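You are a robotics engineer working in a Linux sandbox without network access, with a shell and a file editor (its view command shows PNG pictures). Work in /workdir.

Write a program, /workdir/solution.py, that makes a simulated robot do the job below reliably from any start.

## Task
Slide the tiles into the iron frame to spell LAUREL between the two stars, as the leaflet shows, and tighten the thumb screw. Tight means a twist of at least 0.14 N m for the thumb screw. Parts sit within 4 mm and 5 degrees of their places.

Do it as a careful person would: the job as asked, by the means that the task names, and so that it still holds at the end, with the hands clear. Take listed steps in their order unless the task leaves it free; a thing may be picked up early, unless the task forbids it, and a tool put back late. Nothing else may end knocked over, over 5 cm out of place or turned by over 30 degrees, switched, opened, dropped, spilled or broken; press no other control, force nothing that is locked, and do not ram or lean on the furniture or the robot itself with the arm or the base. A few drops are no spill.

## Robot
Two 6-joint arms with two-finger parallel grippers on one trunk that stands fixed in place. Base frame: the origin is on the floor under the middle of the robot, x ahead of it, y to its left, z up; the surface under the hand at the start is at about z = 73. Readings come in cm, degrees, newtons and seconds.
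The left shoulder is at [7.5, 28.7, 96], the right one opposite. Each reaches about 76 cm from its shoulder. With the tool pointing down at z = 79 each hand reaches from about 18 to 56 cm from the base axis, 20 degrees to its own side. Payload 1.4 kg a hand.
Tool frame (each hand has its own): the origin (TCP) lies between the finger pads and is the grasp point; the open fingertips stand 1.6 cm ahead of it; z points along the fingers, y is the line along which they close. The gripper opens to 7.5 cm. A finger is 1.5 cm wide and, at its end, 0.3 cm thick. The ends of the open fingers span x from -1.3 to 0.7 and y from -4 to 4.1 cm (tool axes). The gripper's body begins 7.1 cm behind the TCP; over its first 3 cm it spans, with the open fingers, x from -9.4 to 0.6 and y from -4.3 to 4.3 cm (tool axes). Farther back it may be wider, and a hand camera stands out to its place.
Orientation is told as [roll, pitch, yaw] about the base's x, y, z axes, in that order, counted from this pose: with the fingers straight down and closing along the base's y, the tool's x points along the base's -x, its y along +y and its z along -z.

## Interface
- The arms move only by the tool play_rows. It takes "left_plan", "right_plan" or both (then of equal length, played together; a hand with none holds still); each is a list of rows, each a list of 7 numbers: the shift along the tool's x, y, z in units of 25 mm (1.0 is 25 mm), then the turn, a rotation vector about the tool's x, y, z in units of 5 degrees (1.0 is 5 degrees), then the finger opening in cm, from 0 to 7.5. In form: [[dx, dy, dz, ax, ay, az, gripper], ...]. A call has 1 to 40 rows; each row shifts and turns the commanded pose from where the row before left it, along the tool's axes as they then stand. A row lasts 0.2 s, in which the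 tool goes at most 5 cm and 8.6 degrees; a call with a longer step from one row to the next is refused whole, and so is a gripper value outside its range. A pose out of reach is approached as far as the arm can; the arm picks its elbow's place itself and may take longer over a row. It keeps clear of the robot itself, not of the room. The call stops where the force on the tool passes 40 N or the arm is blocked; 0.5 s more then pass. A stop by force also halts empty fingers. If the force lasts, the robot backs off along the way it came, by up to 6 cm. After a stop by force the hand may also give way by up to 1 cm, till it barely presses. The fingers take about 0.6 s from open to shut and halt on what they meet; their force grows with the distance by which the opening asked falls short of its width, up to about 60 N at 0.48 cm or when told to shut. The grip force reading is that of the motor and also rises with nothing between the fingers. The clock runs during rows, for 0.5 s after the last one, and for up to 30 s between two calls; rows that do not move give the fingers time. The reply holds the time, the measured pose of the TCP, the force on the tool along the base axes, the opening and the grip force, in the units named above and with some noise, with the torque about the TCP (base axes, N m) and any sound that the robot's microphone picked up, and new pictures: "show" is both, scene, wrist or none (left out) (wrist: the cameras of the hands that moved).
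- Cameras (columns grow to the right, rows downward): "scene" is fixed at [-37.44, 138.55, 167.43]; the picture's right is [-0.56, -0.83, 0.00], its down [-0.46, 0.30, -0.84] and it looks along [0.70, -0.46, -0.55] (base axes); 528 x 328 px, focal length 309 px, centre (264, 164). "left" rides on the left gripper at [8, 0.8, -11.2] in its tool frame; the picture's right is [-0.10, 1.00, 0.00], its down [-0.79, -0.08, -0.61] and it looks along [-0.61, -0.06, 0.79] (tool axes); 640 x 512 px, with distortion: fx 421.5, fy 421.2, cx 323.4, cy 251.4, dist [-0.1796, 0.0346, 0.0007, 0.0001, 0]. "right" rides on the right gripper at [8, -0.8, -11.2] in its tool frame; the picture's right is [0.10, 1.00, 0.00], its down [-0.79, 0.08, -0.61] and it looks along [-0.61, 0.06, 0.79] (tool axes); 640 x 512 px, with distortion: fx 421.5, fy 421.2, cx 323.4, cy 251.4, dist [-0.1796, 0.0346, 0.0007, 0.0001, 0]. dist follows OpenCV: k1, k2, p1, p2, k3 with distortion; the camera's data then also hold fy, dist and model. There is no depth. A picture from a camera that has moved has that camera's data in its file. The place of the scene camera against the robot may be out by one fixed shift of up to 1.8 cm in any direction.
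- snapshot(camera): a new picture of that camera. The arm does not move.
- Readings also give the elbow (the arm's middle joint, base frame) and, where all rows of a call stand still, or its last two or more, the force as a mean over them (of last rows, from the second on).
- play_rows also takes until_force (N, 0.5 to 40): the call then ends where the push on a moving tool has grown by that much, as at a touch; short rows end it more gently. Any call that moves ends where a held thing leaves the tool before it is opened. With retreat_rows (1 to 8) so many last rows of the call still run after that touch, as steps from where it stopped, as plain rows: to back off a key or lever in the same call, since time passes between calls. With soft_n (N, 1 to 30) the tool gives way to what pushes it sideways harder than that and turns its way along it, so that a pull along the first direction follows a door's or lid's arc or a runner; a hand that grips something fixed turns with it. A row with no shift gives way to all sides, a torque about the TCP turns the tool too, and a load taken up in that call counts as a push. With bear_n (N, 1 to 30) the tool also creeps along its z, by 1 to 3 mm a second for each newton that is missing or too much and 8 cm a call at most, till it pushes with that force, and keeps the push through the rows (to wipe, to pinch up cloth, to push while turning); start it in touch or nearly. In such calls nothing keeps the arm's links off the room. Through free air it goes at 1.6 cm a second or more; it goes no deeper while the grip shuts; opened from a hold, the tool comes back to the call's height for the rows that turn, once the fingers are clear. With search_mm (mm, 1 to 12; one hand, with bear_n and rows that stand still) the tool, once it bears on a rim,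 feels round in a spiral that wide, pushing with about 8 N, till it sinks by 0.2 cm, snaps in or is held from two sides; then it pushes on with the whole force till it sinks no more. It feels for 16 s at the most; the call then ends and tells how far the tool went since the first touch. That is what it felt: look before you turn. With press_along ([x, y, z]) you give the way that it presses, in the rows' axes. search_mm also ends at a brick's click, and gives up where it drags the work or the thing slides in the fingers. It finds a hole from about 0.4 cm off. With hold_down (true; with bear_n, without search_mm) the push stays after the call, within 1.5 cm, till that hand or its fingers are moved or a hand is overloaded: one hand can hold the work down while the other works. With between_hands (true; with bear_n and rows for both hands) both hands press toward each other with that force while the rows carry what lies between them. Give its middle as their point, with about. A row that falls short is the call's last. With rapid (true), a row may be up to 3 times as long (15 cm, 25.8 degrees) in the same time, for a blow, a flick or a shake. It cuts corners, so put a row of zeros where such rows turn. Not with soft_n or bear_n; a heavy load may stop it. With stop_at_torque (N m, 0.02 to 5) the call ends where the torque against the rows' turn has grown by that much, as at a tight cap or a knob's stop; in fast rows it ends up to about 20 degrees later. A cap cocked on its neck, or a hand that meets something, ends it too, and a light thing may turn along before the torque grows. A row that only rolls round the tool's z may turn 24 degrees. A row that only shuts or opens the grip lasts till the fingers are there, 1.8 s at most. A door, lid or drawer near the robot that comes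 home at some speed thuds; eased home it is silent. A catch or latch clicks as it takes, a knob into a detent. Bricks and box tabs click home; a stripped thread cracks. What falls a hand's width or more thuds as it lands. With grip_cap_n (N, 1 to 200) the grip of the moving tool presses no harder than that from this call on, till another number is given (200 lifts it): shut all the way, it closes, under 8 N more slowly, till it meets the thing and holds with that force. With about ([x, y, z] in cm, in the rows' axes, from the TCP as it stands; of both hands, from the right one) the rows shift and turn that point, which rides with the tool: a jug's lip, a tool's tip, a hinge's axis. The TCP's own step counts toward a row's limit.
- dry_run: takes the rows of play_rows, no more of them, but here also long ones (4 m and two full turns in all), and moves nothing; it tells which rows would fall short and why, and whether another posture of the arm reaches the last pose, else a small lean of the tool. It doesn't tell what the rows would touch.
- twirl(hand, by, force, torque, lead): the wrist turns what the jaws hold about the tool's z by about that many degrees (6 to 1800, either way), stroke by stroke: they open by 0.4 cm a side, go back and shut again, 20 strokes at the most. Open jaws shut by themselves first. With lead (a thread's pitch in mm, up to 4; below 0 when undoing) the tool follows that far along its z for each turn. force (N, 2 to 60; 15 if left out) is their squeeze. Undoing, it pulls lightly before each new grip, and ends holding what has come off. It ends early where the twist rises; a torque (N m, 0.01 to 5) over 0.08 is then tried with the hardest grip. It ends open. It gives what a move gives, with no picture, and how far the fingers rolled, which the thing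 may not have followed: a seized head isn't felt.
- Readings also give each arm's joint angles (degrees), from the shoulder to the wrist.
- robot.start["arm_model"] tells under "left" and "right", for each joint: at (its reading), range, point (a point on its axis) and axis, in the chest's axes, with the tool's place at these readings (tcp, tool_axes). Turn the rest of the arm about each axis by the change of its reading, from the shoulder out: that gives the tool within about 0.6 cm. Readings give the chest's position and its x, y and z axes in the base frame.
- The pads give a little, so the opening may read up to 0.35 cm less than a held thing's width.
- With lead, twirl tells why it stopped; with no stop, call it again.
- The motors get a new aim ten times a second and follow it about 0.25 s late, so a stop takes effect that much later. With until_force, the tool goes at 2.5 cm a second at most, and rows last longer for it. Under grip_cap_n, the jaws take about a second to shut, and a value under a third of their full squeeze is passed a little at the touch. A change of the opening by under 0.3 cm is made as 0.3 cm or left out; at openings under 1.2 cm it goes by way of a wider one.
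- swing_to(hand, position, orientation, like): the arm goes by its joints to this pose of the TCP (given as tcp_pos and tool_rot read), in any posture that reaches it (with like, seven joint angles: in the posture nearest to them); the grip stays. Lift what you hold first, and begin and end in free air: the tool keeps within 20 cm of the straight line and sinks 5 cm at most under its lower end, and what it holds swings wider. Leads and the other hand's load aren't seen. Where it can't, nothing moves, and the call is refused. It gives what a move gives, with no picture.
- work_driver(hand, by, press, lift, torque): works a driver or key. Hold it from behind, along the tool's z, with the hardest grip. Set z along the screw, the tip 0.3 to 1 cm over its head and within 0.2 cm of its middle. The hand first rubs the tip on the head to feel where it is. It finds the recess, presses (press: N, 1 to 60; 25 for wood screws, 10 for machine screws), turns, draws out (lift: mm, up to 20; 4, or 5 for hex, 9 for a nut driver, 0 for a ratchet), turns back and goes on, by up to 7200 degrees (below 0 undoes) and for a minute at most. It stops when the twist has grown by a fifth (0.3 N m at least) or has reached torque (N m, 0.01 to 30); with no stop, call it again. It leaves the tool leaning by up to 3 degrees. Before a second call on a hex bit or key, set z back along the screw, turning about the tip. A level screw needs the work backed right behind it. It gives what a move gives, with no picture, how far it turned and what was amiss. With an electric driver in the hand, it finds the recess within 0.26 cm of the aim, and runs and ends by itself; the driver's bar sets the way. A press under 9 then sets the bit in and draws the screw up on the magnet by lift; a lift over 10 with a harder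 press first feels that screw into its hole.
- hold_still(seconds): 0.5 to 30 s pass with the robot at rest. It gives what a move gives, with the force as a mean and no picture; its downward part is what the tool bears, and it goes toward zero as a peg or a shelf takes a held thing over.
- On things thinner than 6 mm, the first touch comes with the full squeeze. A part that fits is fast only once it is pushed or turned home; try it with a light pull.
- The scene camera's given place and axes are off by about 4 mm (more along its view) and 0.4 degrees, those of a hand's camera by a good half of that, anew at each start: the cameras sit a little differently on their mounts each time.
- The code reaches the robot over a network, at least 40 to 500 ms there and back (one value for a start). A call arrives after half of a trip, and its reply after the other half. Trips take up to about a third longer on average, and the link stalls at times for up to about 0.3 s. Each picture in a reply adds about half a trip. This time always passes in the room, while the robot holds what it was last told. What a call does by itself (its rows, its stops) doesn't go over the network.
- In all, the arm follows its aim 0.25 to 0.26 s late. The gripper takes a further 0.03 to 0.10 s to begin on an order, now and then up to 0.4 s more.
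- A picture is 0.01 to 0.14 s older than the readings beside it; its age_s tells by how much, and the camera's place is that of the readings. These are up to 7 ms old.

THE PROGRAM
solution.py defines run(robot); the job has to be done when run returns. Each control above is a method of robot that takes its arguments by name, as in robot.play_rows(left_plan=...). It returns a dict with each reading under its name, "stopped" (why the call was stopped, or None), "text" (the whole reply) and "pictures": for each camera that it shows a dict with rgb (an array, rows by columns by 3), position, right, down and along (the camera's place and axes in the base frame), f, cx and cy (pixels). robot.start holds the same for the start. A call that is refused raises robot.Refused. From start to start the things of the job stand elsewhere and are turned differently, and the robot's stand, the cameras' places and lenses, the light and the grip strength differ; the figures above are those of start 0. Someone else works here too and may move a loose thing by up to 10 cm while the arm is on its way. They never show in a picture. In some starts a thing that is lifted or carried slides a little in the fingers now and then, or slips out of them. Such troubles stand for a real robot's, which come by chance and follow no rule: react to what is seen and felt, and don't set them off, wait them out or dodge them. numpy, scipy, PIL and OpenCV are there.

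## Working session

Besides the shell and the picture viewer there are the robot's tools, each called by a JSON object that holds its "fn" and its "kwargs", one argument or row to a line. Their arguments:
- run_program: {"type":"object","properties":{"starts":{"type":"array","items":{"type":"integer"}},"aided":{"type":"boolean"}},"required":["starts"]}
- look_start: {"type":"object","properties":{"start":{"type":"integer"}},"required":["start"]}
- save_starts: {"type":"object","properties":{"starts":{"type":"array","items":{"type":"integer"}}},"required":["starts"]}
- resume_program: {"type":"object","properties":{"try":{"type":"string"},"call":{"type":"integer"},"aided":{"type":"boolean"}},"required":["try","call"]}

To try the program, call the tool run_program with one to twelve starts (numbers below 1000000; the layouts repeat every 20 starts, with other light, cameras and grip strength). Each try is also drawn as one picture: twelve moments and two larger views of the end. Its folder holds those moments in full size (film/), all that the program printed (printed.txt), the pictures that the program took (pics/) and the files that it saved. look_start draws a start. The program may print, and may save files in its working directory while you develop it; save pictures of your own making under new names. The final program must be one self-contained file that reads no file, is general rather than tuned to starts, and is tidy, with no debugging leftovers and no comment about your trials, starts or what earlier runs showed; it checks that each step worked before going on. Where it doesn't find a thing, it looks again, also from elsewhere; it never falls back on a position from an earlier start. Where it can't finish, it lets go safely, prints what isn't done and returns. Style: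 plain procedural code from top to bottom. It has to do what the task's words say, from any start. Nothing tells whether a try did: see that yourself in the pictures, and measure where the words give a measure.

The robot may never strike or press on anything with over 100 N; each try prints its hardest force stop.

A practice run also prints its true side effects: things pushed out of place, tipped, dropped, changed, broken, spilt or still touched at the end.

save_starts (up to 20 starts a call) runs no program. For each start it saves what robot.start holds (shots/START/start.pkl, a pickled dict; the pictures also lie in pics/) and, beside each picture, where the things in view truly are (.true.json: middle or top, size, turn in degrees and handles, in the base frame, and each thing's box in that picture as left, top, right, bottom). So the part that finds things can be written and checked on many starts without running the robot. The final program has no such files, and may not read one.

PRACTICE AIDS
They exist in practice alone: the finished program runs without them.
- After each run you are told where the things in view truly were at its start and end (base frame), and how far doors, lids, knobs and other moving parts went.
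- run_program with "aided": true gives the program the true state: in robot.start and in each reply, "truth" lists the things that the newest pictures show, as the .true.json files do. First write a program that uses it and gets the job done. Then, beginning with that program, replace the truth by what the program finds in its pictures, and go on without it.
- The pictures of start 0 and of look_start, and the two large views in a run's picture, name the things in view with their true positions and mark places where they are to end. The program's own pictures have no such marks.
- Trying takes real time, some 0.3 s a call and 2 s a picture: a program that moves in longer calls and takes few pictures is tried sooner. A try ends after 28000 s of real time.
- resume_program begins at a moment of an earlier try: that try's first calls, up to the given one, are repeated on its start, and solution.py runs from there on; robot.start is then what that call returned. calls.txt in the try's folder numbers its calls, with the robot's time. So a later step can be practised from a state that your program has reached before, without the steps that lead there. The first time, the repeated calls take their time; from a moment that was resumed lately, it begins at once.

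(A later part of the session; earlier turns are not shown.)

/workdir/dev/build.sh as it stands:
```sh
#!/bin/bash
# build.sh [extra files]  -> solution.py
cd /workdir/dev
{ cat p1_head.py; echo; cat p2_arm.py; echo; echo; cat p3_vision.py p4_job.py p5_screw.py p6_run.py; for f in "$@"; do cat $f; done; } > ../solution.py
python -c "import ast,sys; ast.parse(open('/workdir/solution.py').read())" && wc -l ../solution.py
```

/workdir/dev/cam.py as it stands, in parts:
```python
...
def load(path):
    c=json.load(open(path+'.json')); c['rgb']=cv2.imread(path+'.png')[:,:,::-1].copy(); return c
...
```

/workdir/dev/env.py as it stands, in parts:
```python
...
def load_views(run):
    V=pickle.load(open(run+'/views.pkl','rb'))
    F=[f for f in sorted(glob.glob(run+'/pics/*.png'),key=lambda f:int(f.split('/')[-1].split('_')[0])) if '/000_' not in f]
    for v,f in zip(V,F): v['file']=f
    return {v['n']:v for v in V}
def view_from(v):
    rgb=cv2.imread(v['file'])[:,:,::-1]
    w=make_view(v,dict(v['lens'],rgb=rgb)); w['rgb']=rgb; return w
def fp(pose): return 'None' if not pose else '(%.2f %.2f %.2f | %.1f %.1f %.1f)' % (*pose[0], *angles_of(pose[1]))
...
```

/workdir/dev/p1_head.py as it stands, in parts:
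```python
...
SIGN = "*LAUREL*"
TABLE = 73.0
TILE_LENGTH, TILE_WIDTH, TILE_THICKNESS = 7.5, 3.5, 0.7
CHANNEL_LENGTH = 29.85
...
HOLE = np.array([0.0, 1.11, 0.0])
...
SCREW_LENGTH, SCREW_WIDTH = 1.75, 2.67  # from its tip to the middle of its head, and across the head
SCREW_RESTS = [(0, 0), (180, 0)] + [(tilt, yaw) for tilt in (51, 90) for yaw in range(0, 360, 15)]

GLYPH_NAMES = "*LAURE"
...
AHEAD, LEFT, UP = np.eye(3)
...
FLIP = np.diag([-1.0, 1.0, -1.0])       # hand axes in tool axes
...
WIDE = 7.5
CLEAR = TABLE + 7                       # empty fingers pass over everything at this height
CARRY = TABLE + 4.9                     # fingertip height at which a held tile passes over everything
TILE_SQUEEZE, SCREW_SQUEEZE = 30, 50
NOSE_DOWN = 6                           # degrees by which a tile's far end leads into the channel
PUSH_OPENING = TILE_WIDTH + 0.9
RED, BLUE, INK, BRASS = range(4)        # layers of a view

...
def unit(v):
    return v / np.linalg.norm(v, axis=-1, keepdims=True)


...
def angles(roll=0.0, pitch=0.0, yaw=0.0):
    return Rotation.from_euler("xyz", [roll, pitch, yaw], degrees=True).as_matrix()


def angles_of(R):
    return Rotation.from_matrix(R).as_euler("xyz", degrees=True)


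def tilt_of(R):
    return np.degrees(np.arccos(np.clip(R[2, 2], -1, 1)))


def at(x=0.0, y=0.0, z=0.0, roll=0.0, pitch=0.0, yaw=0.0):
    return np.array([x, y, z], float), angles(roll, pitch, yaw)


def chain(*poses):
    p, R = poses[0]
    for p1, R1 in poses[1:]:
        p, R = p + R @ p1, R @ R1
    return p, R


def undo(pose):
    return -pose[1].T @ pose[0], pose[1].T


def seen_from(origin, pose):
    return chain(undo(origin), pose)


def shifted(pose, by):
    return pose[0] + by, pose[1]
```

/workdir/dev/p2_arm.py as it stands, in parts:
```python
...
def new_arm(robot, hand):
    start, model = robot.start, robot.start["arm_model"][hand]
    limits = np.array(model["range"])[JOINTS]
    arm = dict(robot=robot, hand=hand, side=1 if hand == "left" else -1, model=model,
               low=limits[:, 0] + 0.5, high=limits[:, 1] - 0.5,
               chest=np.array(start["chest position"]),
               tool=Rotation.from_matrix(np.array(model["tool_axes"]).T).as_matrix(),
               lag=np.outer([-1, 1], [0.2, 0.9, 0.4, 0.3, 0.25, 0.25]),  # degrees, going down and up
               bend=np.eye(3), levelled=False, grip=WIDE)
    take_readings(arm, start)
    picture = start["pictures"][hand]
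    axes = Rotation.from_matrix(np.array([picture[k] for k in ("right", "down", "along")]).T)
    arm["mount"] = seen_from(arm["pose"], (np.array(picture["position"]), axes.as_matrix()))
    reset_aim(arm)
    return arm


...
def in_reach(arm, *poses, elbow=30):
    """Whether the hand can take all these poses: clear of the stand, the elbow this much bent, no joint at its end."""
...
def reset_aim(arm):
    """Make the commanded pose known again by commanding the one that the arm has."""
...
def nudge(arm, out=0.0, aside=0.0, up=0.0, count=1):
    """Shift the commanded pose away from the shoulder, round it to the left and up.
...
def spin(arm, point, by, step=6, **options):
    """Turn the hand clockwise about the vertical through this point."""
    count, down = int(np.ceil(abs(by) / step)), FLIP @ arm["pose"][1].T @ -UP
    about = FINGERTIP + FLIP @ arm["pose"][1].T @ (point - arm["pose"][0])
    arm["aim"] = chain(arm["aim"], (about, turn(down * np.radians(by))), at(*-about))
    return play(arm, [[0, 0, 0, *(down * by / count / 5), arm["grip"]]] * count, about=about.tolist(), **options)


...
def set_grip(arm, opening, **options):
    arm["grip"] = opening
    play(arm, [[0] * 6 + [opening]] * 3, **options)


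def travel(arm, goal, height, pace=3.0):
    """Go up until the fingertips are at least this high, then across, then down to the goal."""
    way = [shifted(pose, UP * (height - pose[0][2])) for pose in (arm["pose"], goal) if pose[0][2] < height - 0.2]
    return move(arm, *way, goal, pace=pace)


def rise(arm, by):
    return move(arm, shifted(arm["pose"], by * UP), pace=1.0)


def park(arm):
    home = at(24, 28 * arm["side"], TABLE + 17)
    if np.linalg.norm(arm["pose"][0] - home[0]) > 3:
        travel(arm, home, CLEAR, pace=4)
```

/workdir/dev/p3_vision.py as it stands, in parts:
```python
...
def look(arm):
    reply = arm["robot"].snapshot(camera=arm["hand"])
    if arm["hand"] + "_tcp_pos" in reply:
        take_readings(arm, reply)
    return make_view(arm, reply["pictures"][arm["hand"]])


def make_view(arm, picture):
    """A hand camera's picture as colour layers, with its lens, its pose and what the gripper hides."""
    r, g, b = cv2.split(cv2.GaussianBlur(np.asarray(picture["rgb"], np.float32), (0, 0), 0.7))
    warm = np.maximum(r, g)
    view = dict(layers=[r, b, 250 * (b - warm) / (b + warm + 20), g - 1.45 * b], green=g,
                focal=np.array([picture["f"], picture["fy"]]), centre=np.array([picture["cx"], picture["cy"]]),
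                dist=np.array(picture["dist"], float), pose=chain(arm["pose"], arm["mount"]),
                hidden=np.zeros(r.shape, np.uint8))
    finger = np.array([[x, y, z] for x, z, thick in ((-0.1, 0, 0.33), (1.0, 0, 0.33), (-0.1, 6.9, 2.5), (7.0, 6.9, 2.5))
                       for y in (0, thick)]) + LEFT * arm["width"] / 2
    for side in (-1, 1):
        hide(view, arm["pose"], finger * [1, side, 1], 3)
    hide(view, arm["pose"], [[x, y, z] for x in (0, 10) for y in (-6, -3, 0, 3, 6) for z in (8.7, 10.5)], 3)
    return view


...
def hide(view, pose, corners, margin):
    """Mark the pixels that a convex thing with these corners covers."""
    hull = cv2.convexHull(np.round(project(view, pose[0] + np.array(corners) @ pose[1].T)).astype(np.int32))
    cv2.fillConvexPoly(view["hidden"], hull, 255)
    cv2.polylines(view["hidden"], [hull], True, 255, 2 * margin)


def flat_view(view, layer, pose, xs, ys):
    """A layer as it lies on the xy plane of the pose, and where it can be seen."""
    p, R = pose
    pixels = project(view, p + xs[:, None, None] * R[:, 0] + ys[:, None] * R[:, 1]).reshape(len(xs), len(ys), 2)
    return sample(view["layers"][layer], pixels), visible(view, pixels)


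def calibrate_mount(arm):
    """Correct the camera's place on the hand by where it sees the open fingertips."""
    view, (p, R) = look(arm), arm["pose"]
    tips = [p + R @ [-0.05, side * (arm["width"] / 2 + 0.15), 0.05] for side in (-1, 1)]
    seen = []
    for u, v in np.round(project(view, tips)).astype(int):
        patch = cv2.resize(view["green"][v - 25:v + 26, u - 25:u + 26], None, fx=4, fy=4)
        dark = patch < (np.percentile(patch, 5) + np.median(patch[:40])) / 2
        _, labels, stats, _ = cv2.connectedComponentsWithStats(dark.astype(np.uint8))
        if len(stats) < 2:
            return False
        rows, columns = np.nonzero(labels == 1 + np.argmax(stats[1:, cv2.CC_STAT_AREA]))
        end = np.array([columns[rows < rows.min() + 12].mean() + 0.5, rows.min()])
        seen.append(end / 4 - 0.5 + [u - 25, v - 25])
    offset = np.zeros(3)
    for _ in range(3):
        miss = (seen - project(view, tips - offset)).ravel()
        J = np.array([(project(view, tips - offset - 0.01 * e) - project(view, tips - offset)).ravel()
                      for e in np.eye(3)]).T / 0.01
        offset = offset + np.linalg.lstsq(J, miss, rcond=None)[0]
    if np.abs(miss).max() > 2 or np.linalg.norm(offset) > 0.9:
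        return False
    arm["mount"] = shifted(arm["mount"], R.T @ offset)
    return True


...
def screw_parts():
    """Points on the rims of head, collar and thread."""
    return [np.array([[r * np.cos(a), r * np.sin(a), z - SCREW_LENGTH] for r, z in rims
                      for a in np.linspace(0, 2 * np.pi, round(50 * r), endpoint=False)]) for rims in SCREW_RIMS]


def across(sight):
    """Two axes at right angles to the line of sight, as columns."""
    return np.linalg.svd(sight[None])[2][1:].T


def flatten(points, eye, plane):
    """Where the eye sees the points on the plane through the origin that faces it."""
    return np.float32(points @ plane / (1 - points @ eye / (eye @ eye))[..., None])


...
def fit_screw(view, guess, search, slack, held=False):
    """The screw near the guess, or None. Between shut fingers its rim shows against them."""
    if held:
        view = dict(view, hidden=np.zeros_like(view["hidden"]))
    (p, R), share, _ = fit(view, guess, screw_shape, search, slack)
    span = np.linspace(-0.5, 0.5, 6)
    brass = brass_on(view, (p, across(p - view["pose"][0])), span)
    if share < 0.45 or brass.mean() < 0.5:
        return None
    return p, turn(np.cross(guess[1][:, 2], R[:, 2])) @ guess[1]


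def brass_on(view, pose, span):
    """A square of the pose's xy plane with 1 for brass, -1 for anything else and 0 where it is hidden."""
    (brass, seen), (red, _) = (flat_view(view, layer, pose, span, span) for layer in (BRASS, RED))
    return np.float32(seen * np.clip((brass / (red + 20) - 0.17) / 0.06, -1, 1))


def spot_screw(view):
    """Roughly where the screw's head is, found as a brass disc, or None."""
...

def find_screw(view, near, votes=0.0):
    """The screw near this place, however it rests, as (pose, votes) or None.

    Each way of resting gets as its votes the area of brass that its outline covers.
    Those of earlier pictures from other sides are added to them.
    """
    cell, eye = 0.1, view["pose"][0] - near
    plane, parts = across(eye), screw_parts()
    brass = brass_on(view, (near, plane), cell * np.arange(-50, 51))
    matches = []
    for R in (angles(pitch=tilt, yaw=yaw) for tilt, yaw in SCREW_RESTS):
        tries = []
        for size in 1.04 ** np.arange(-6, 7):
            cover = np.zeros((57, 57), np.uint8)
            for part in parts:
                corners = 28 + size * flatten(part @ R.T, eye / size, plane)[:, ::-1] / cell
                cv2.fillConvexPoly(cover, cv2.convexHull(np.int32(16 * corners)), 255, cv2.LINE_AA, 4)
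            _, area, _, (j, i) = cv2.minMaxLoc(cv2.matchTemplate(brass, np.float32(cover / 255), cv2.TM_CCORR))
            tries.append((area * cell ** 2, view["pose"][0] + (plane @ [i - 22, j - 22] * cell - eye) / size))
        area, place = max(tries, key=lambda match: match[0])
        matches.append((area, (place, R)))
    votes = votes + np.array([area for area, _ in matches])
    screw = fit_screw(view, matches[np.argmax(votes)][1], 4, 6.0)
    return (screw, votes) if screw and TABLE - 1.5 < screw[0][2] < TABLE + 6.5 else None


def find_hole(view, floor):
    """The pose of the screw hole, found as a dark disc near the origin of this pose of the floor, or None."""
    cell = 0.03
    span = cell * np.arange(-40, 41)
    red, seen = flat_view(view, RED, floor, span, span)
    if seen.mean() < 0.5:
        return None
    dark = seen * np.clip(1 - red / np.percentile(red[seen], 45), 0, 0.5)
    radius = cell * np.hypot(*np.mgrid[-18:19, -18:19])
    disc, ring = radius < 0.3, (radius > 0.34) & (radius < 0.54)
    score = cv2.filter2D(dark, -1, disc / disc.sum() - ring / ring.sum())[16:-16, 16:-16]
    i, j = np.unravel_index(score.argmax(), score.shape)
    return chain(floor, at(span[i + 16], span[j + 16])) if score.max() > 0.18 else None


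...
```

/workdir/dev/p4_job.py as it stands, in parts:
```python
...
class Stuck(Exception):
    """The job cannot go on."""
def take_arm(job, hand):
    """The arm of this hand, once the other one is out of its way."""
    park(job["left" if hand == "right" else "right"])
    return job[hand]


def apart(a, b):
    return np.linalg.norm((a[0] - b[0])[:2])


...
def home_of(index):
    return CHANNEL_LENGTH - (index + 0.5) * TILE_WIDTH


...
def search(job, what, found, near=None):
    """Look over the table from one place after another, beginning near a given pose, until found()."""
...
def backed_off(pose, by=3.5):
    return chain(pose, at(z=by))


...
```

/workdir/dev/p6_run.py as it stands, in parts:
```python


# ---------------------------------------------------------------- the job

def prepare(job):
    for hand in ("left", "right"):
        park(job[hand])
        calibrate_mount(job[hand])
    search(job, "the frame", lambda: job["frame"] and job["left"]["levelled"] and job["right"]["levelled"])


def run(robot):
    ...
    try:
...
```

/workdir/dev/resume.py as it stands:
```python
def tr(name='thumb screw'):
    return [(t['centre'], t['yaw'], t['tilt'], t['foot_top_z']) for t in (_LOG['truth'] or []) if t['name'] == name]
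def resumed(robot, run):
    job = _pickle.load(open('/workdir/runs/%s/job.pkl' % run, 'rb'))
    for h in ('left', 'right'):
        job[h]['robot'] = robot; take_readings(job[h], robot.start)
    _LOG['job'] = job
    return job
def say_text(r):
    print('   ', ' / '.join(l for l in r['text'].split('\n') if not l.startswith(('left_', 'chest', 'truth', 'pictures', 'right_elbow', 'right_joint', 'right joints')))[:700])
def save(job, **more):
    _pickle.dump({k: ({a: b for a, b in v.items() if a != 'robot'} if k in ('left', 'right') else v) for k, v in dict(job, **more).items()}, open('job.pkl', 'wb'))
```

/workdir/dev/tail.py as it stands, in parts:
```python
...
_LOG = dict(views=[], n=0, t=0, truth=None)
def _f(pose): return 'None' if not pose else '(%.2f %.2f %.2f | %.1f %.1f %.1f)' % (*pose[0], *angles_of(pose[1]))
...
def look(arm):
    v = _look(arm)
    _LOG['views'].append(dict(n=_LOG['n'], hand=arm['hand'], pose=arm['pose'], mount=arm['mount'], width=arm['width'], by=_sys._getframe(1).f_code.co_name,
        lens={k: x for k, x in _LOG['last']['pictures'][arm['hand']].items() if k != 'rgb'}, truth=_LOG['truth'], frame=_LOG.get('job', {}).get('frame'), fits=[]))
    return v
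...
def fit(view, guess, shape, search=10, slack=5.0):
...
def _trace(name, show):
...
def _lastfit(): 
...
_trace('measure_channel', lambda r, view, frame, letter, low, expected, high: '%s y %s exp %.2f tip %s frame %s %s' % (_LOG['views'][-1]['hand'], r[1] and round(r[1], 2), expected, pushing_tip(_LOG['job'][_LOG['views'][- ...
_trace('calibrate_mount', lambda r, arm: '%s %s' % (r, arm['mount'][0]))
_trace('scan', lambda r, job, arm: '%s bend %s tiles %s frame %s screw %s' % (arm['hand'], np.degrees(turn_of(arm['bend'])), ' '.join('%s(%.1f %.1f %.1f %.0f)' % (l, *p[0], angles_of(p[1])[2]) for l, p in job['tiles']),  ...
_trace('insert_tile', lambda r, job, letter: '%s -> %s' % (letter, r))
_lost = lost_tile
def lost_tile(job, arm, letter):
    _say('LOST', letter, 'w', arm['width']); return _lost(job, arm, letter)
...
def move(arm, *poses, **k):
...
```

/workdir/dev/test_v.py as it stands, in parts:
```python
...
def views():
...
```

View /tmp/m.png

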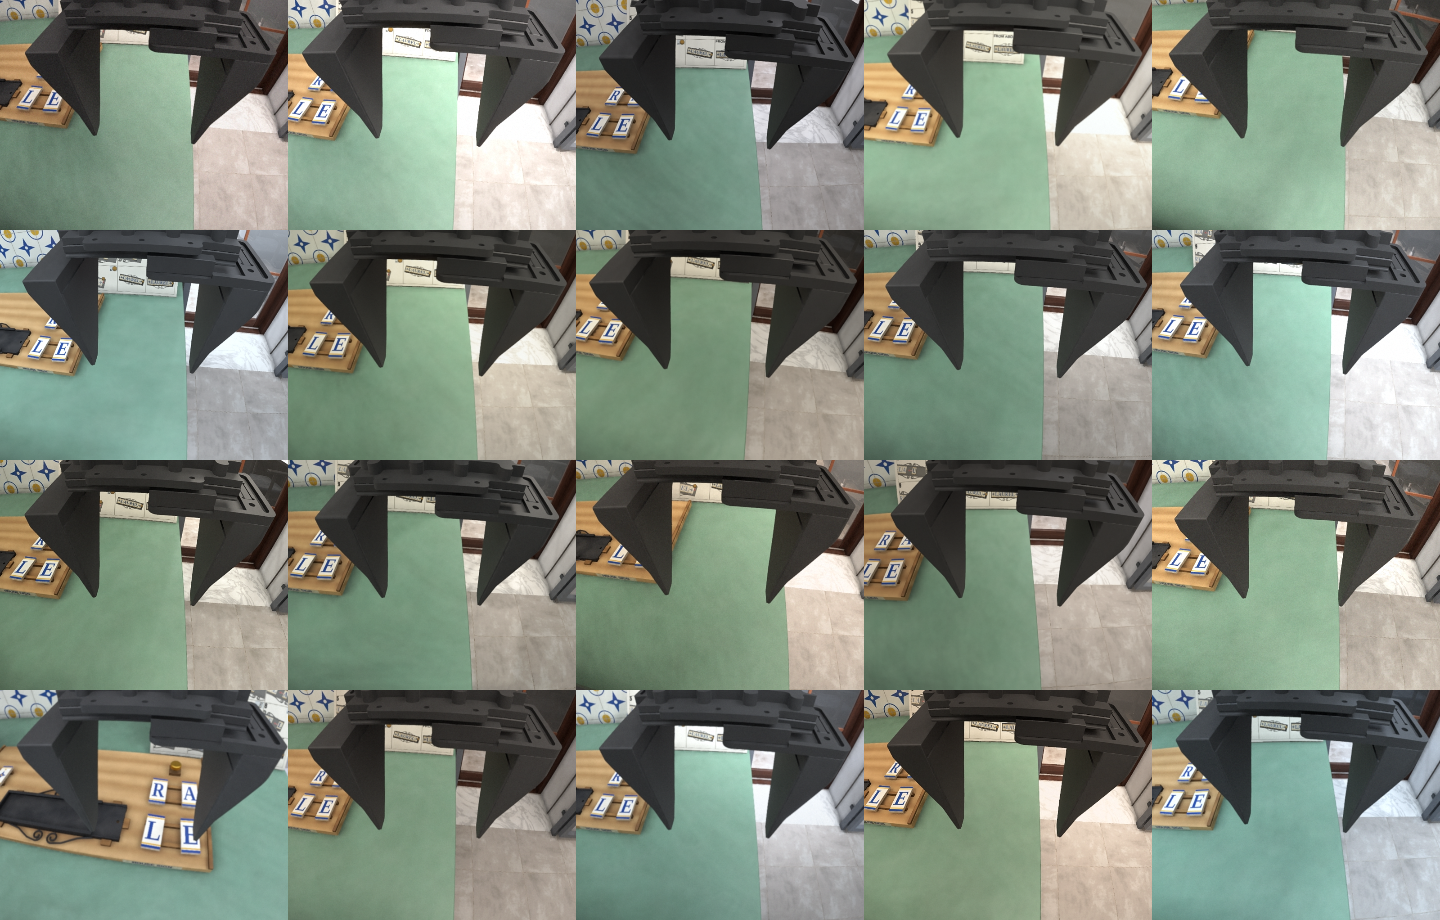

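```bash
cd /workdir/dev && python - <<'E'
s=open('p1_head.py').read()
s=s.replace('''SCREW_RESTS = [(0, 0), (180, 0)] + [(tilt, yaw) for tilt in (51, 90) for yaw in range(0, 360, 15)]
''','''SCREW_REST = 51                         # its tilt when it lies on rim and tip
SCREW_POSES = [(tilt, yaw, bonus)       # the bonus favours those in which it needs nothing to lean on
               for tilt, step, bonus in ((0, 360, 0.2), (25, 24, 0), (SCREW_REST, 15, 0.1), (70, 18, 0),
                                         (90, 15, 0.1), (120, 18, 0), (150, 30, 0), (180, 360, 0.1))
               for yaw in range(0, 360, step)]
''')
s=s.replace('''PUSH_OPENING = TILE_WIDTH + 0.9
''','''PUSH_OPENING, SCREW_OPENING = TILE_WIDTH + 0.9, SCREW_WIDTH + 1.8
SCREW_LEAN = 36                         # with the fingers at this angle to the screw, the camera sees its tip
TWIST = 0.24                            # N m on top of the wrist's friction, with a margin over the 0.14 asked
''')
s=s.replace("bend=np.eye(3), levelled=False, grip=WIDE)","bend=np.eye(3), levelled=False, tint=np.ones(3), grip=WIDE)")
open('p1_head.py','w').write(s)

s=open('p2_arm.py').read()
s=s.replace("bend=np.eye(3), levelled=False, grip=WIDE)","bend=np.eye(3), levelled=False, tint=np.ones(3), grip=WIDE)")
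open('p2_arm.py','w').write(s)

s=open('p3_vision.py').read()
s=s.replace('''cv2.GaussianBlur(np.asarray(picture["rgb"], np.float32), (0, 0), 0.7))''','''cv2.GaussianBlur(np.float32(picture["rgb"] / arm["tint"]), (0, 0), 0.7))''')
s=s.replace('''def calibrate_mount(arm):
    """Correct the camera's place on the hand by where it sees the open fingertips."""
    view, (p, R) = look(arm), arm["pose"]
''','''def calibrate_camera(arm):
    """Correct the camera's colours by the grey gripper, and its place on the hand by the open fingertips."""
    view, (p, R) = look(arm), arm["pose"]
    gripper = cv2.erode(view["hidden"], np.ones((25, 25))) > 0
    grey = np.array([image[gripper].mean() for image in (view["layers"][RED], view["green"], view["layers"][BLUE])])
    arm["tint"] = arm["tint"] * grey / grey.mean()
''')
s=s.replace("if share < 0.45 or brass.mean() < 0.5:","if share < 0.45 or brass.mean() < 0.2:")
s=s.replace("np.clip((brass / (red + 20) - 0.17) / 0.06, -1, 1)","np.clip((brass / (red + 20) - 0.1) / 0.05, -1, 1)")
i=s.index('def find_screw'); j=s.index('def find_hole')
s=s[:i]+'''def find_screw(view, near, votes=0.0):
    """The screw near this place, however it lies, or None.

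    Each of SCREW_POSES gets as its votes the area of brass that its outline covers.
    An array of votes collects them over pictures from several sides.
    """
    cell, eye = 0.1, view["pose"][0] - near
    plane, parts = across(eye), screw_parts()
    brass = brass_on(view, (near, plane), cell * np.arange(-50, 51))
    matches = []
    for tilt, yaw, bonus in SCREW_POSES:
        R, tries = angles(pitch=tilt, yaw=yaw), []
        for size in 1.04 ** np.arange(-6, 7):
            cover = np.zeros((57, 57), np.uint8)
            for part in parts:
                corners = 28 + size * flatten(part @ R.T, eye / size, plane)[:, ::-1] / cell
                cv2.fillConvexPoly(cover, cv2.convexHull(np.int32(16 * corners)), 255, cv2.LINE_AA, 4)
            _, area, _, (j, i) = cv2.minMaxLoc(cv2.matchTemplate(brass, np.float32(cover / 255), cv2.TM_CCORR))
            tries.append((area * cell ** 2, view["pose"][0] + (plane @ [i - 22, j - 22] * cell - eye) / size))
        area, place = max(tries, key=lambda match: match[0])
        matches.append((area + bonus, (place, R)))
    votes += np.array([area for area, _ in matches])
    screw = fit_screw(view, matches[np.argmax(votes)][1], 4, 6.0)
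    return screw if screw and TABLE - 1.5 < screw[0][2] < TABLE + 6.5 else None


'''+s[j:]
s=s.replace('''    span = cell * np.arange(-40, 41)
    red, seen = flat_view(view, RED, floor, span, span)''','''    span = cell * np.arange(-32, 33)
    red, seen = flat_view(view, RED, floor, span, span)''')
open('p3_vision.py','w').write(s)
s=open('tail.py').read().replace('calibrate_mount','calibrate_camera').replace("'%s %s' % (r, arm['mount'][0])","'%s %s %s' % (r, arm['mount'][0], arm['tint'])").replace("pose=arm['pose'], mount=arm['mount'],","pose=arm['pose'], tint=arm['tint'], mount=arm['mount'],")
open('tail.py','w').write(s)
s=open('p6_run.py').read().replace('calibrate_mount','calibrate_camera'); open('p6_run.py','w').write(s)
s=open('env.py').read().replace("    w=make_view(v,","    v.setdefault('tint',TINTS.get(int(v['file'].split('_start')[1].split('/')[0]),np.ones(3)))\n    w=make_view(v,")+"TINTS={0:np.array([1.04,1,.96]),1:np.array([1.02,1,.98]),12:np.array([1.07,1.02,.91])}\n"
open('env.py','w').write(s)
s=open('resume.py').read().replace("job[h]['robot'] = robot;","job[h].setdefault('tint', np.array({'0': [1.04, 1, .96], '1': [1.02, 1, .98], '12': [1.07, 1.02, .91]}.get(run.split('start')[1], [1, 1, 1]))); job[h]['robot'] = robot;")
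open('resume.py','w').write(s)
E
cat > /tmp/a.py <<'E'
exec(open('/workdir/dev/env.py').read())
for run,ns in (('014_start0',None),('014_start1',None),('014_start12',None),('028_start0',(2,4,6,8,12,18,20)),('029_start12',(2,4,6,8)),('026_start12',(3,5,14,36,79))):
    V=load_views('/workdir/runs/'+run); k=0
    for n,v in V.items():
        tt=[(t['centre'],t['tilt']) for t in (v['truth'] or []) if t['name']=='thumb screw']
        if (ns is None and v['by']!='scan') or (ns and n not in ns): continue
        w=view_from(v); t0=time.time(); near=spot_screw(w); votes=np.zeros(len(SCREW_POSES)); r=None if near is None else find_screw(w,near,votes)
        top='' if near is None else ' '.join('%s:%.2f'%(SCREW_POSES[i][:2],votes[i]) for i in np.argsort(-votes)[:4])
        print(run,n,v['by'],tt,near,fp(r),top,'%.1fs'%(time.time()-t0))
E
python /tmp/a.py
```

```text
014_start0 8 scan [([64.4, -19.0, 76.1], 0)] None None  0.1s
014_start0 11 scan [([64.4, -19.0, 76.1], 0)] [ 65.7  -19.02  76.  ] (65.29 -19.01 76.62 | 0.3 1.9 0.0) (0, 0):6.19 (90, 15):6.07 (51, 165):6.06 (51, 210):6.05 1.0s
014_start0 199 scan [([64.4, -19.0, 76.1], 0)] None None  0.0s
014_start1 8 scan [([64.4, -14.0, 76.1], 0)] [ 67.65 -16.11  76.  ] (66.12 -14.66 77.63 | 3.0 1.2 0.0) (0, 0):5.71 (51, 150):5.68 (51, 165):5.68 (120, 288):5.64 0.9s
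014_start1 11 scan [([64.4, -14.0, 76.1], 0)] [ 63.3  -14.29  76.  ] (64.65 -13.81 74.89 | 0.9 2.4 0.0) (0, 0):5.50 (90, 195):5.48 (90, 15):5.45 (51, 165):5.40 0.9s
014_start1 227 scan [] [57.9  34.86 76.  ] None (0, 0):0.20 (90, 165):0.10 (90, 135):0.10 (51, 75):0.10 0.9s
014_start1 250 scan [([64.4, -14.0, 76.1], 0)] [ 65.55 -14.45  76.  ] (65.66 -14.53 76.18 | 2.6 2.0 0.0) (0, 0):5.44 (51, 165):5.38 (51, 150):5.37 (90, 315):5.31 0.9s
014_start1 253 scan [([64.4, -14.0, 76.1], 0)] [ 65.7  -13.74  76.  ] (65.44 -13.80 76.45 | 0.8 2.7 0.0) (0, 0):5.86 (90, 195):5.84 (51, 180):5.82 (90, 15):5.80 0.9s
014_start1 256 scan [([64.4, -14.0, 76.1], 0)] [65.25 40.37 76.  ] None (51, 105):-1.95 (120, 288):-1.95 (51, 90):-1.97 (51, 345):-1.99 0.9s
014_start12 8 scan [([64.4, -24.0, 76.1], 0)] [56.1  26.21 76.  ] None (51, 15):-2.35 (51, 0):-2.37 (51, 30):-2.40 (51, 345):-2.41 0.9s
014_start12 11 scan [([64.4, -24.0, 76.1], 0)] [ 65.55 -24.48  76.  ] (65.14 -24.46 76.53 | -0.7 2.1 -0.0) (0, 0):6.20 (90, 180):6.15 (90, 0):6.12 (51, 150):6.12 0.9s
014_start12 28 scan [([64.4, -24.0, 76.1], 0)] [ 51.6 -23.9  76. ] None (51, 270):-1.02 (150, 150):-1.08 (150, 180):-1.09 (70, 252):-1.11 0.9s
014_start12 206 scan [([64.4, -24.0, 76.1], 0)] [58.65 26.81 76.  ] None (51, 345):-2.19 (51, 30):-2.22 (51, 15):-2.26 (51, 0):-2.28 1.0s
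014_start12 209 scan [([64.4, -24.0, 76.1], 0)] [ 64.8  -24.93  76.  ] (65.01 -25.02 76.04 | 0.2 2.2 0.0) (0, 0):6.08 (90, 180):6.03 (51, 165):5.97 (90, 0):5.97 0.9s
014_start12 212 scan [([64.4, -24.0, 76.1], 0)] [ 66.45 -23.32  76.  ] (67.54 -24.37 75.47 | 2.9 1.1 0.0) (0, 0):5.05 (51, 165):5.02 (51, 150):5.01 (51, 105):5.00 0.9s
014_start12 215 scan [([64.4, -24.0, 76.1], 0)] [58.65 25.11 76.  ] None (51, 105):-2.37 (51, 345):-2.40 (120, 162):-2.42 (70, 126):-2.45 0.9s
014_start12 218 scan [([64.4, -24.0, 76.1], 0)] None None  0.0s
028_start0 2 study_screw [([64.4, -19.0, 76.1], 0)] [ 64.5 -19.1  76. ] (64.45 -19.28 76.59 | -3.5 0.6 -0.0) (0, 0):5.19 (90, 270):4.89 (51, 270):4.89 (90, 90):4.88 0.9s
028_start0 4 study_screw [([64.4, -19.0, 76.1], 0)] [ 65.1  -18.82  76.  ] (64.77 -18.95 76.80 | -2.7 -7.0 0.2) (0, 0):5.60 (51, 225):5.28 (51, 165):5.27 (120, 198):5.26 0.9s
028_start0 6 pick_screw [([64.4, -19.0, 76.1], 0)] [ 65.1 -18.8  76. ] (64.42 -18.94 76.98 | -3.6 -1.9 0.1) (0, 0):5.63 (51, 165):5.40 (51, 210):5.40 (51, 225):5.40 0.9s
028_start0 8 pick_screw [([64.4, -19.0, 76.1], 0)] [ 65.25 -18.66  76.  ] (64.51 -18.84 76.83 | -1.5 1.9 -0.0) (0, 0):5.41 (120, 198):5.14 (51, 15):5.12 (25, 168):5.10 0.9s
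028_start0 12 pick_screw [([64.4, -19.0, 76.1], 0)] [ 65.1  -18.62  76.  ] (64.41 -18.88 76.81 | 0.0 1.9 0.0) (0, 0):5.08 (51, 15):4.77 (120, 198):4.74 (25, 168):4.73 0.9s
028_start0 18 measure_site [([51.4, -10.7, 76.1], 151)] [ 51.  -10.3  76. ] (51.36 -10.18 75.68 | 175.6 28.1 -89.9) (150, 90):5.22 (51, 195):5.12 (51, 210):5.12 (90, 195):5.11 0.9s
028_start0 20 measure_site [([51.4, -10.7, 76.1], 151)] [ 49.8  -10.62  76.  ] (50.84 -10.20 75.75 | -179.7 54.6 -18.0) (120, 162):4.25 (150, 120):4.20 (150, 90):4.20 (150, 60):4.05 0.9s
029_start12 2 study_screw [([64.4, -24.0, 76.1], 0)] [ 64.35 -24.33  76.  ] (64.30 -24.40 76.50 | -4.4 1.6 -0.1) (0, 0):5.20 (51, 210):4.87 (51, 270):4.87 (51, 225):4.83 0.9s
029_start12 4 study_screw [([64.4, -24.0, 76.1], 0)] [ 65.1  -23.91  76.  ] (64.52 -24.04 76.88 | -1.1 1.9 -0.0) (0, 0):5.51 (51, 225):5.18 (51, 210):5.18 (90, 210):5.17 0.9s
029_start12 6 pick_screw [([64.4, -24.0, 76.1], 0)] [ 65.1 -23.8  76. ] (64.49 -23.99 76.90 | -0.5 2.7 -0.0) (0, 0):5.49 (120, 198):5.19 (90, 210):5.19 (51, 225):5.18 0.9s
029_start12 8 pick_screw [([64.4, -24.0, 76.1], 0)] [ 65.4  -23.69  76.  ] (64.51 -23.89 76.85 | -1.1 2.3 -0.0) (0, 0):4.56 (25, 168):4.25 (120, 198):4.25 (25, 192):4.23 0.9s
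026_start12 3 see [([46.8, -13.2, 76.2], 0)] [ 46.05 -10.23  76.  ] (46.79 -13.45 79.22 | 3.7 -2.8 -0.1) (0, 0):9.60 (51, 300):9.57 (51, 285):9.49 (51, 240):9.46 0.9s
026_start12 5 see [([46.8, -13.2, 76.2], 0)] [ 46.95 -14.59  76.  ] (46.65 -13.42 74.40 | -5.6 -0.6 0.0) (0, 0):4.24 (51, 330):4.15 (51, 315):4.13 (51, 270):4.12 0.9s
026_start12 14 see [([46.8, -13.2, 76.2], 0)] [ 46.35 -12.15  76.  ] (46.83 -13.12 76.88 | -3.0 -2.9 0.1) (0, 0):6.37 (51, 315):6.33 (51, 300):6.29 (51, 255):6.27 0.9s
026_start12 36 see [([46.9, -13.2, 76.1], 0)] [ 46.5  -12.41  76.  ] (46.86 -13.40 76.85 | -2.3 -2.1 0.0) (0, 0):6.42 (51, 315):6.26 (51, 270):6.25 (51, 300):6.24 0.9s
026_start12 79 see [([46.9, -13.1, 75.8], 0)] [ 46.65 -12.5   76.  ] (46.91 -13.11 76.25 | -2.6 -3.4 0.1) (0, 0):5.82 (51, 300):5.68 (90, 285):5.66 (51, 240):5.63 0.9s
```

```bash
cd /workdir/dev && ls ../runs/026_start12/pics | head -5; python -c "
import pickle,glob
for r in ('026_start12','028_start0','029_start12'):
    print(r,len(pickle.load(open('/workdir/runs/%s/views.pkl'%r,'rb'))),len(glob.glob('/workdir/runs/%s/pics/*.png'%r)))"; cat > /tmp/a.py <<'E'
exec(open('/workdir/dev/env.py').read())
ims=[];ms=[]
for run,n in (('026_start12',3),('026_start12',5),('026_start12',36),('028_start0',18),('028_start0',20),('029_start12',8)):
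    v=load_views('/workdir/runs/'+run)[n]; w=view_from(v)
    near=np.array([t['centre'] for t in v['truth'] if t['name']=='thumb screw'][0])+[0,0,.4]
    e=unit(w['pose'][0]-near); a=unit(np.cross(UP,e)); plane=np.c_[np.cross(a,e),a]
    span=0.04*np.arange(-120,120)
    b=brass_on(w,(near,plane),span); ms.append(cv2.cvtColor(np.uint8(127*b+127),cv2.COLOR_GRAY2BGR))
    w['layers']=list(cv2.split(np.float32(w['rgb'])))
    ims.append(np.uint8(np.dstack([flat_view(w,k,(near,plane),span,span)[0] for k in (2,1,0)])))
cv2.imwrite('/tmp/m.png',np.vstack([np.hstack(ims),np.hstack(ms)]))
E
python /tmp/a.py
```

```text
506_right.json
506_right.png
509_right.json
509_right.png
511_right.json
026_start12 29 30
028_start0 55 55
029_start12 47 47
```

View /tmp/m.png

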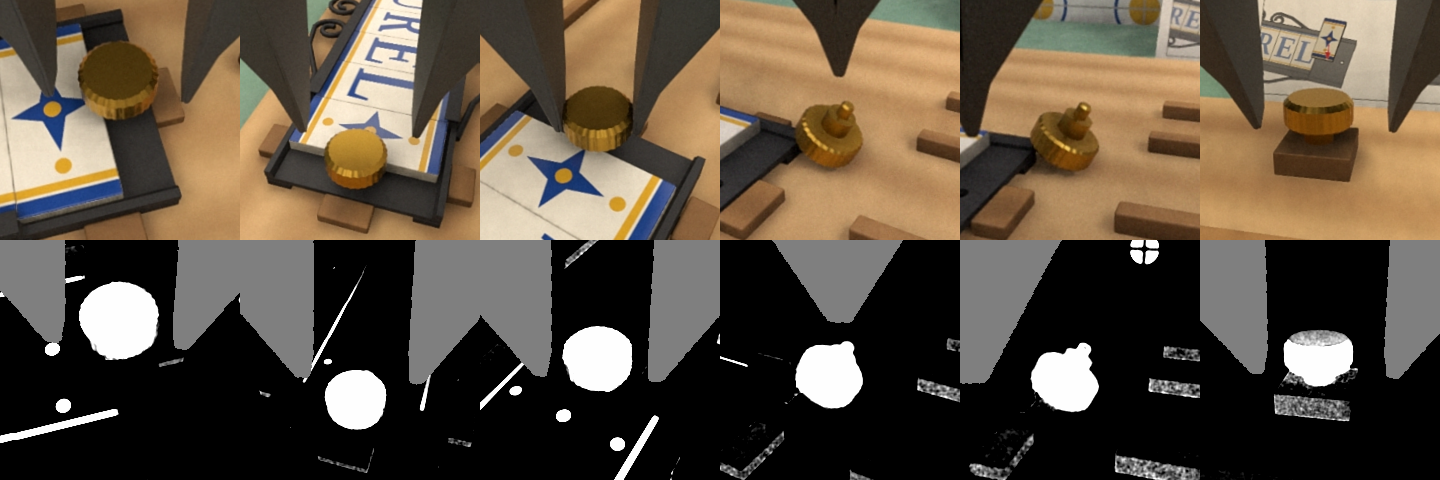

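```bash
cd /workdir/dev && cat > p5_screw.py <<'E'


# ---------------------------------------------------------------- the thumb screw

def bearing(arm, place):
    """The direction from the shoulder to this place, in degrees."""
    x, y, _ = place - arm["chest"] - arm["model"]["point"][0]
    return np.degrees(np.arctan2(y, x))


def hand_on(place, yaw, lean, depth=0.4):
    """The hand's pose with a screw head at this place between its fingertips."""
    return chain(at(*place, pitch=-lean, yaw=yaw), at(-0.5, 0, -depth))


def screw_angles(screw):
    """By how many degrees a screw, given in the hand's axes, leans forward and sideways."""
    x, y, z = screw[1][:, 2]
    return np.degrees(np.arctan2(x, z)), np.degrees(np.arcsin(y))


def fit_to_set(held):
    lean, askew = screw_angles(held)
    return -13 < lean - SCREW_LEAN < 8 and abs(askew) < 10


def cheapest_pose(job, place, cost):
    """Of the hand's poses on a screw head at this place that are free and in reach, the one of least cost."""
    arm, body = job["right"], np.array([[x, y, z] for x, z in ((-9.1, 11.5), (10, 8.7)) for y in (-4.3, 4.3)])
    ahead = bearing(arm, place)
    poses = [(hand_on(place, ahead + aside, lean), aside) for aside in range(-120, 121, 6) for lean in range(-36, 49, 4)]
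    for pose, _ in sorted(poses, key=lambda choice: cost(choice[0]) + 0.05 * abs(choice[1])):
        x, _, z = (pose[0] + body @ pose[1].T).T
        over_work = x > job["frame"][0][0] - 9
        if (z > TABLE + np.where(over_work, 4.2, 1.8)).all() and in_reach(arm, pose, backed_off(pose)):
            return pose
    raise Stuck("the thumb screw lies out of reach")


def plan_screw_grasp(job, screw):
    """A grasp across the head: fit for setting the screw, or else for laying it down nearer to that."""
    def cost(pose):
        held = seen_from(pose, screw)
        lean, askew = screw_angles(held)
        regrasp = 20 + max(0, abs(lean - 6) - 90) + 0.1 * abs(tilt_of(pose[1]) - 15)
        tips = [seen_from(job["frame"], chain(pose, at(0.5, side * SCREW_OPENING / 2)))[0] for side in (-1, 1)]
        on_frame = any(abs(x) < 5 and -0.8 < y < CHANNEL_LENGTH + 1.3 and z < 0.6 for x, y, z in tips)
        return (abs(lean - SCREW_LEAN) if fit_to_set(held) else regrasp) + 3 * abs(askew) + 100 * on_frame
    return cheapest_pose(job, screw[0], cost)


def study_screw(job, arm):
    """The screw's pose from close pictures taken from several sides, or None."""
    place, screw, votes = job["screw"][0], None, np.zeros(len(SCREW_POSES))
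    arm["grip"] = WIDE
    for aside in (50, -50, 0):
        above = np.maximum(place, (TABLE + 2.5) * UP - 1000 * (1 - UP))
        poses = [backed_off(hand_on(above, bearing(arm, place) + aside, lean), 4.5) for lean in (35, 20, 5)]
        pose = next((pose for pose in poses if in_reach(arm, pose)), None)
        if pose:
            travel(arm, pose, CLEAR)
            screw = find_screw(look(arm), place, votes) or screw
            if screw is None:
                return None
            place = screw[0]
    return screw


def grip_screw(arm, screw, grasp):
    """Bring the open fingers by sight to this grasp on the screw and shut them. Gives the screw's pose, or None."""
    for _ in range(4):
        seen = fit_screw(look(arm), screw, 24, 2.0)
        if seen:
            screw, grasp = (seen[0], screw[1]), shifted(grasp, seen[0] - screw[0])
        if np.abs(arm["pose"][0] - grasp[0]).max() < 0.25:
            break
        move(arm, grasp, pace=1.0, touching=True)
    set_grip(arm, 0, grip_cap_n=SCREW_SQUEEZE)
    return screw if abs(arm["width"] - SCREW_WIDTH) < 0.6 else None


def pick_screw(job, arm, screw):
    """Take the screw by its head and lift it. Gives its pose in the hand, or None."""
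    grasp = plan_screw_grasp(job, screw)
    arm["grip"] = SCREW_OPENING
    travel(arm, backed_off(grasp, 3), CLEAR)
    screw = grip_screw(arm, screw, grasp)
    if screw is None:
        return None
    held = seen_from(arm["pose"], screw)
    held = at(*held[0] * [1, 0, 1], pitch=screw_angles(held)[0])
    rise(arm, max(2.0, CARRY + 0.7 - arm["pose"][0][2]))
    screw = fit_screw(look(arm), chain(arm["pose"], held), 16, 8.0, held=True)
    return seen_from(arm["pose"], screw) if screw else held


def lay_screw_down(job, arm, held):
    """Lay the held screw on the free table, as nearly as may be on rim and tip with its top facing away."""
    x, y = job["frame"][0][0] - 13.5, -22
    facing = angles(yaw=bearing(arm, np.array([x, y, TABLE])))[:, 0]

    def cost(pose):
        R = pose[1] @ held[1]
        return abs(tilt_of(R) - SCREW_REST) + 10 * (1 - unit(R[:, 2] * [1, 1, 0] + 1e-9) @ facing)

    R = cheapest_pose(job, np.array([x, y, TABLE + 1.3]), cost)[1] @ held[1]
    job["screw"] = np.array([x, y, TABLE - (np.vstack(screw_parts()) @ R[2]).min()]), R
    goal = chain(job["screw"], undo(held))
    if travel(arm, shifted(goal, 1.2 * UP), CARRY, pace=2.0):
        move(arm, shifted(goal, -0.3 * UP), pace=0.5, touching=True)


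def hole_of(arm, site):
    """The hole's pose, with x away from the shoulder."""
    place = chain(site["star"], site["hole"])[0]
    return at(*place, yaw=bearing(arm, place))


def over_hole(arm, site, place):
    """The hand's pose with the screw upright and its tip at this place from the hole."""
    return chain(hole_of(arm, site), at(*place), at(z=SCREW_LENGTH), undo(site["held"]))


def measure_site(arm, site):
    """Bring the poses of held screw, last star and hole up to date. Gives the tip's place from the hole, or None."""
    view = look(arm)
    screw = fit_screw(view, chain(arm["pose"], site["held"]), 16, 8.0, held=True)
    if screw is None:
        return None
    site["held"], tip = seen_from(arm["pose"], screw), chain(screw, at(z=-SCREW_LENGTH))
    for part in screw_parts():
        hide(view, screw, part, 1)
    star, share, count = fit(view, site["star"], tile_shape, 24, 1.0)
    if share < 0.6 or count < 35:
        return None
    site["star"] = at(*star[0], yaw=angles_of(star[1])[2])
    if seen_from(hole_of(arm, site), tip)[0][1] < -0.5:
        hole = find_hole(view, chain(site["star"], site["hole"]))
        site["hole"] = seen_from(site["star"], hole) if hole else site["hole"]
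    return seen_from(hole_of(arm, site), tip)[0]


def feel_for_hole(arm, site, tip):
    """Step the tip in from the side, then down and outward over the floor. True once it has sunk in."""
    presses = 0
    for _ in range(16):
        x, y, z = tip
        if z < -0.07 and np.hypot(x, y) < 0.5:
            return True
        if x > 0.4 or y > 0.35:
            return False
        if y < -0.12:
            nudge(arm, aside=-0.7 * y)
        else:
            nudge(arm, out=0.15 * (z < 0.15), up=-0.2 * (presses < 4))
            presses += z < 0.15
        tip = measure_site(arm, site)
        if tip is None:
            return False
    return False


def start_screw(job, arm, held):
    """Set the held screw into its hole and turn it until the thread has taken. True if that went well."""
    last = home_of(len(SIGN) - 1)
    site = dict(held=held, star=chain(job["frame"], at(0, last, TILE_THICKNESS)),
                hole=at(*HOLE - [0, last, TILE_THICKNESS]))
    aloft, hover, error = np.array([-0.2, -1.2, 1.5]), np.array([-0.2, -0.5, 0.4]), np.array([0.0, 0.0, -0.25])
    if not travel(arm, over_hole(arm, site, aloft), CARRY, pace=2.0):
        return False
    for _ in range(6):
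        if measure_site(arm, site) is None or not fit_to_set(site["held"]):
            return False
        way = [aloft, [*(hover - error)[:2], aloft[2]], hover - error]
        move(arm, *(over_hole(arm, site, place) for place in way), pace=0.6)
        tip = measure_site(arm, site)
        if tip is None:
            return False
        error = error + 0.7 * (tip - hover)
        if np.abs(tip - hover).max() < 0.3 and feel_for_hole(arm, site, tip):
            down = (FLIP @ arm["pose"][1].T @ -UP).tolist()
            spin(arm, chain(arm["pose"], site["held"])[0], 90, step=4, bear_n=4, press_along=down)
            reset_aim(arm)
            job["screw"] = at(*chain(arm["pose"], site["held"])[0])
            return abs(arm["width"] - SCREW_WIDTH) < 0.3
        if not move(arm, shifted(arm["pose"], UP), over_hole(arm, site, aloft), pace=0.6, touching=True):
            return False
    return False


def twist_reading(arm):
    return arm["reply"][arm["hand"] + "_torque"][2]


def tighten_screw(job, arm, screw):
    """Turn the screw that stands in its hole, stroke by stroke, until it is tight. True if it got so."""
    ahead = bearing(arm, screw[0])
    yaws = [ahead + aside for aside in range(90, -91, -10) if in_reach(arm, hand_on(screw[0], ahead + aside, 10))]
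    if len(yaws) < 3:
        raise Stuck("the screw hole is out of reach")
    friction = []
    arm["grip"] = SCREW_OPENING
    travel(arm, backed_off(hand_on(screw[0], yaws[0], 10), 2.5), CARRY + 1, pace=2.0)
    for _ in range(round(SCREW_TURNS * 360 / (yaws[0] - yaws[-1]))):
        screw = grip_screw(arm, screw, hand_on(screw[0], yaws[0], 10, 0.1))
        if screw is None:
            return False
        if spin(arm, screw[0], yaws[0] - yaws[-1], stop_at_torque=0.15):
            friction.append(twist_reading(arm))
        else:
            twists = []
            while len(twists) < 12 and angles_of(arm["pose"][1])[2] > yaws[-1]:
                spin(arm, screw[0], 3, step=1)
                twists.append(twist_reading(arm) - np.clip(np.median(friction or [0.05]), 0, 0.1))
                if sum(twists[-3:]) / 3 > TWIST:
                    return True
        set_grip(arm, SCREW_OPENING)
        spin(arm, screw[0], angles_of(arm["pose"][1])[2] - yaws[0], step=8)
    return False


def release_screw(arm):
    set_grip(arm, max(SCREW_OPENING, min(WIDE, arm["width"] + 1)))
    rise(arm, 2.5)


def fasten_screw(job):
    """One go at the thumb screw, from wherever it is. True once it is tight."""
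    search(job, "the thumb screw", lambda: job["screw"], near=job["right"]["pose"])
    arm = take_arm(job, "right")
    screw = study_screw(job, arm)
    job["screw"] = None
    if screw is None:
        return False
    if tilt_of(screw[1]) < 15 and apart(screw, chain(job["frame"], at(*HOLE))) < 1.2 and not job["spins_free"]:
        job["screw"] = at(*screw[0])
    else:
        held = pick_screw(job, arm, screw)
        if not (held and fit_to_set(held) and start_screw(job, arm, held)):
            if held and arm["width"] > 1:
                lay_screw_down(job, arm, held)
            release_screw(arm)
            return False
        release_screw(arm)
    job["spins_free"] = not tighten_screw(job, arm, job["screw"])
    release_screw(arm)
    return not job["spins_free"]
E
python - <<'E'
s=open('/workdir/dev/p1_head.py').read()
s=s.replace('''SCREW_REST = 51 ''','''SCREW_TURNS = 7                         # more than it takes to bring it home
SCREW_REST = 51 ''')
open('/workdir/dev/p1_head.py','w').write(s)
E
cat > /tmp/common.py <<'E'
def which(robot):
    y = [t['centre'][1] for t in robot.start['truth'] if t['name'] == 'iron frame']
    return {6: 0, 11: 1, 1: 12}[min((6, 11, 1), key=lambda c: abs(c - y[0]))]
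E
python - <<'E'
s=open('/workdir/dev/tail.py').read()
s=s.replace("_lost = lost_tile\n",'''def tr(name='thumb screw'):
    return ' '.join('T%s t%s y%s' % (t['centre'], t['tilt'], t['yaw']) for t in (_LOG['truth'] or []) if t['name'] == name)
def _ax(s): return 'None' if not s else '%s tilt %.0f head %.0f' % (s[0], tilt_of(s[1]), np.degrees(np.arctan2(s[1][1, 2], s[1][0, 2])))
_trace('measure_site', lambda r, arm, site: 'tip %s held %s hole %s Fz %s %s %s' % (r, _f(site['held']), site['hole'][0][:2], arm['reply']['right_wrist_force'][2], _lastfit(), tr()))
_trace('find_screw', lambda r, view, near, votes=0.0: '%s %s %s %s' % (_ax(r), '' if np.isscalar(votes) else ' '.join('%s:%.2f' % (SCREW_POSES[i][:2], votes[i]) for i in np.argsort(-votes)[:4]), _lastfit(), tr()))
_trace('fit_screw', lambda r, view, guess, search, slack, held=False: _LOG['views'][-1]['by'] not in ('measure_site', 'scan', 'study_screw') and '%s %s in hand %s w %.2f %s %s' % (_LOG['views'][-1]['by'], _ax(r), r and '%s %s' % (seen_from(_LOG['job']['right']['pose'], r)[0], np.round(screw_angles(seen_from(_LOG['job']['right']['pose'], r)))), _LOG['job']['right']['width'], _lastfit(), tr()))
_trace('cheapest_pose', lambda r, job, place, cost: '%s cost %.0f' % (_f(r), cost(r)))
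_trace('grip_screw', lambda r, arm, screw, grasp: 'w %.2f grip %s' % (arm['width'], arm['reply']['right_grip_force']))
_trace('spin', lambda r, arm, point, by, step=6, **k: '%.0f %s yaw %.0f torque %s F %s %s' % (by, r, angles_of(arm['pose'][1])[2], arm['reply']['right_torque'], arm['reply']['right_wrist_force'], tr()))
for _n in ('feel_for_hole', 'start_screw', 'tighten_screw', 'fasten_screw'): _trace(_n, lambda r, *a: '-> %s' % r)
_lost = lost_tile
''')
open('/workdir/dev/tail.py','w').write(s)
s=open('/workdir/dev/resume.py').read()
s=s[s.index('def resumed'):]
open('/workdir/dev/resume.py','w').write(s)
E
cat > /tmp/x.py <<'E'
def experiment(robot):
    st = which(robot)
    job = resumed(robot, '014_start%d' % st)
    job['screw'] = at(65.5, {0: 6, 1: 11, 12: 1}[st] - 25.3, 76); job['spins_free'] = False
    for _ in range(8):
        if fasten_screw(job): break
        save(job)
    park(job['right']); park(job['left'])
E
./build.sh tail.py resume.py /tmp/common.py /tmp/x.py
```

```text
1420 ../solution.py
```

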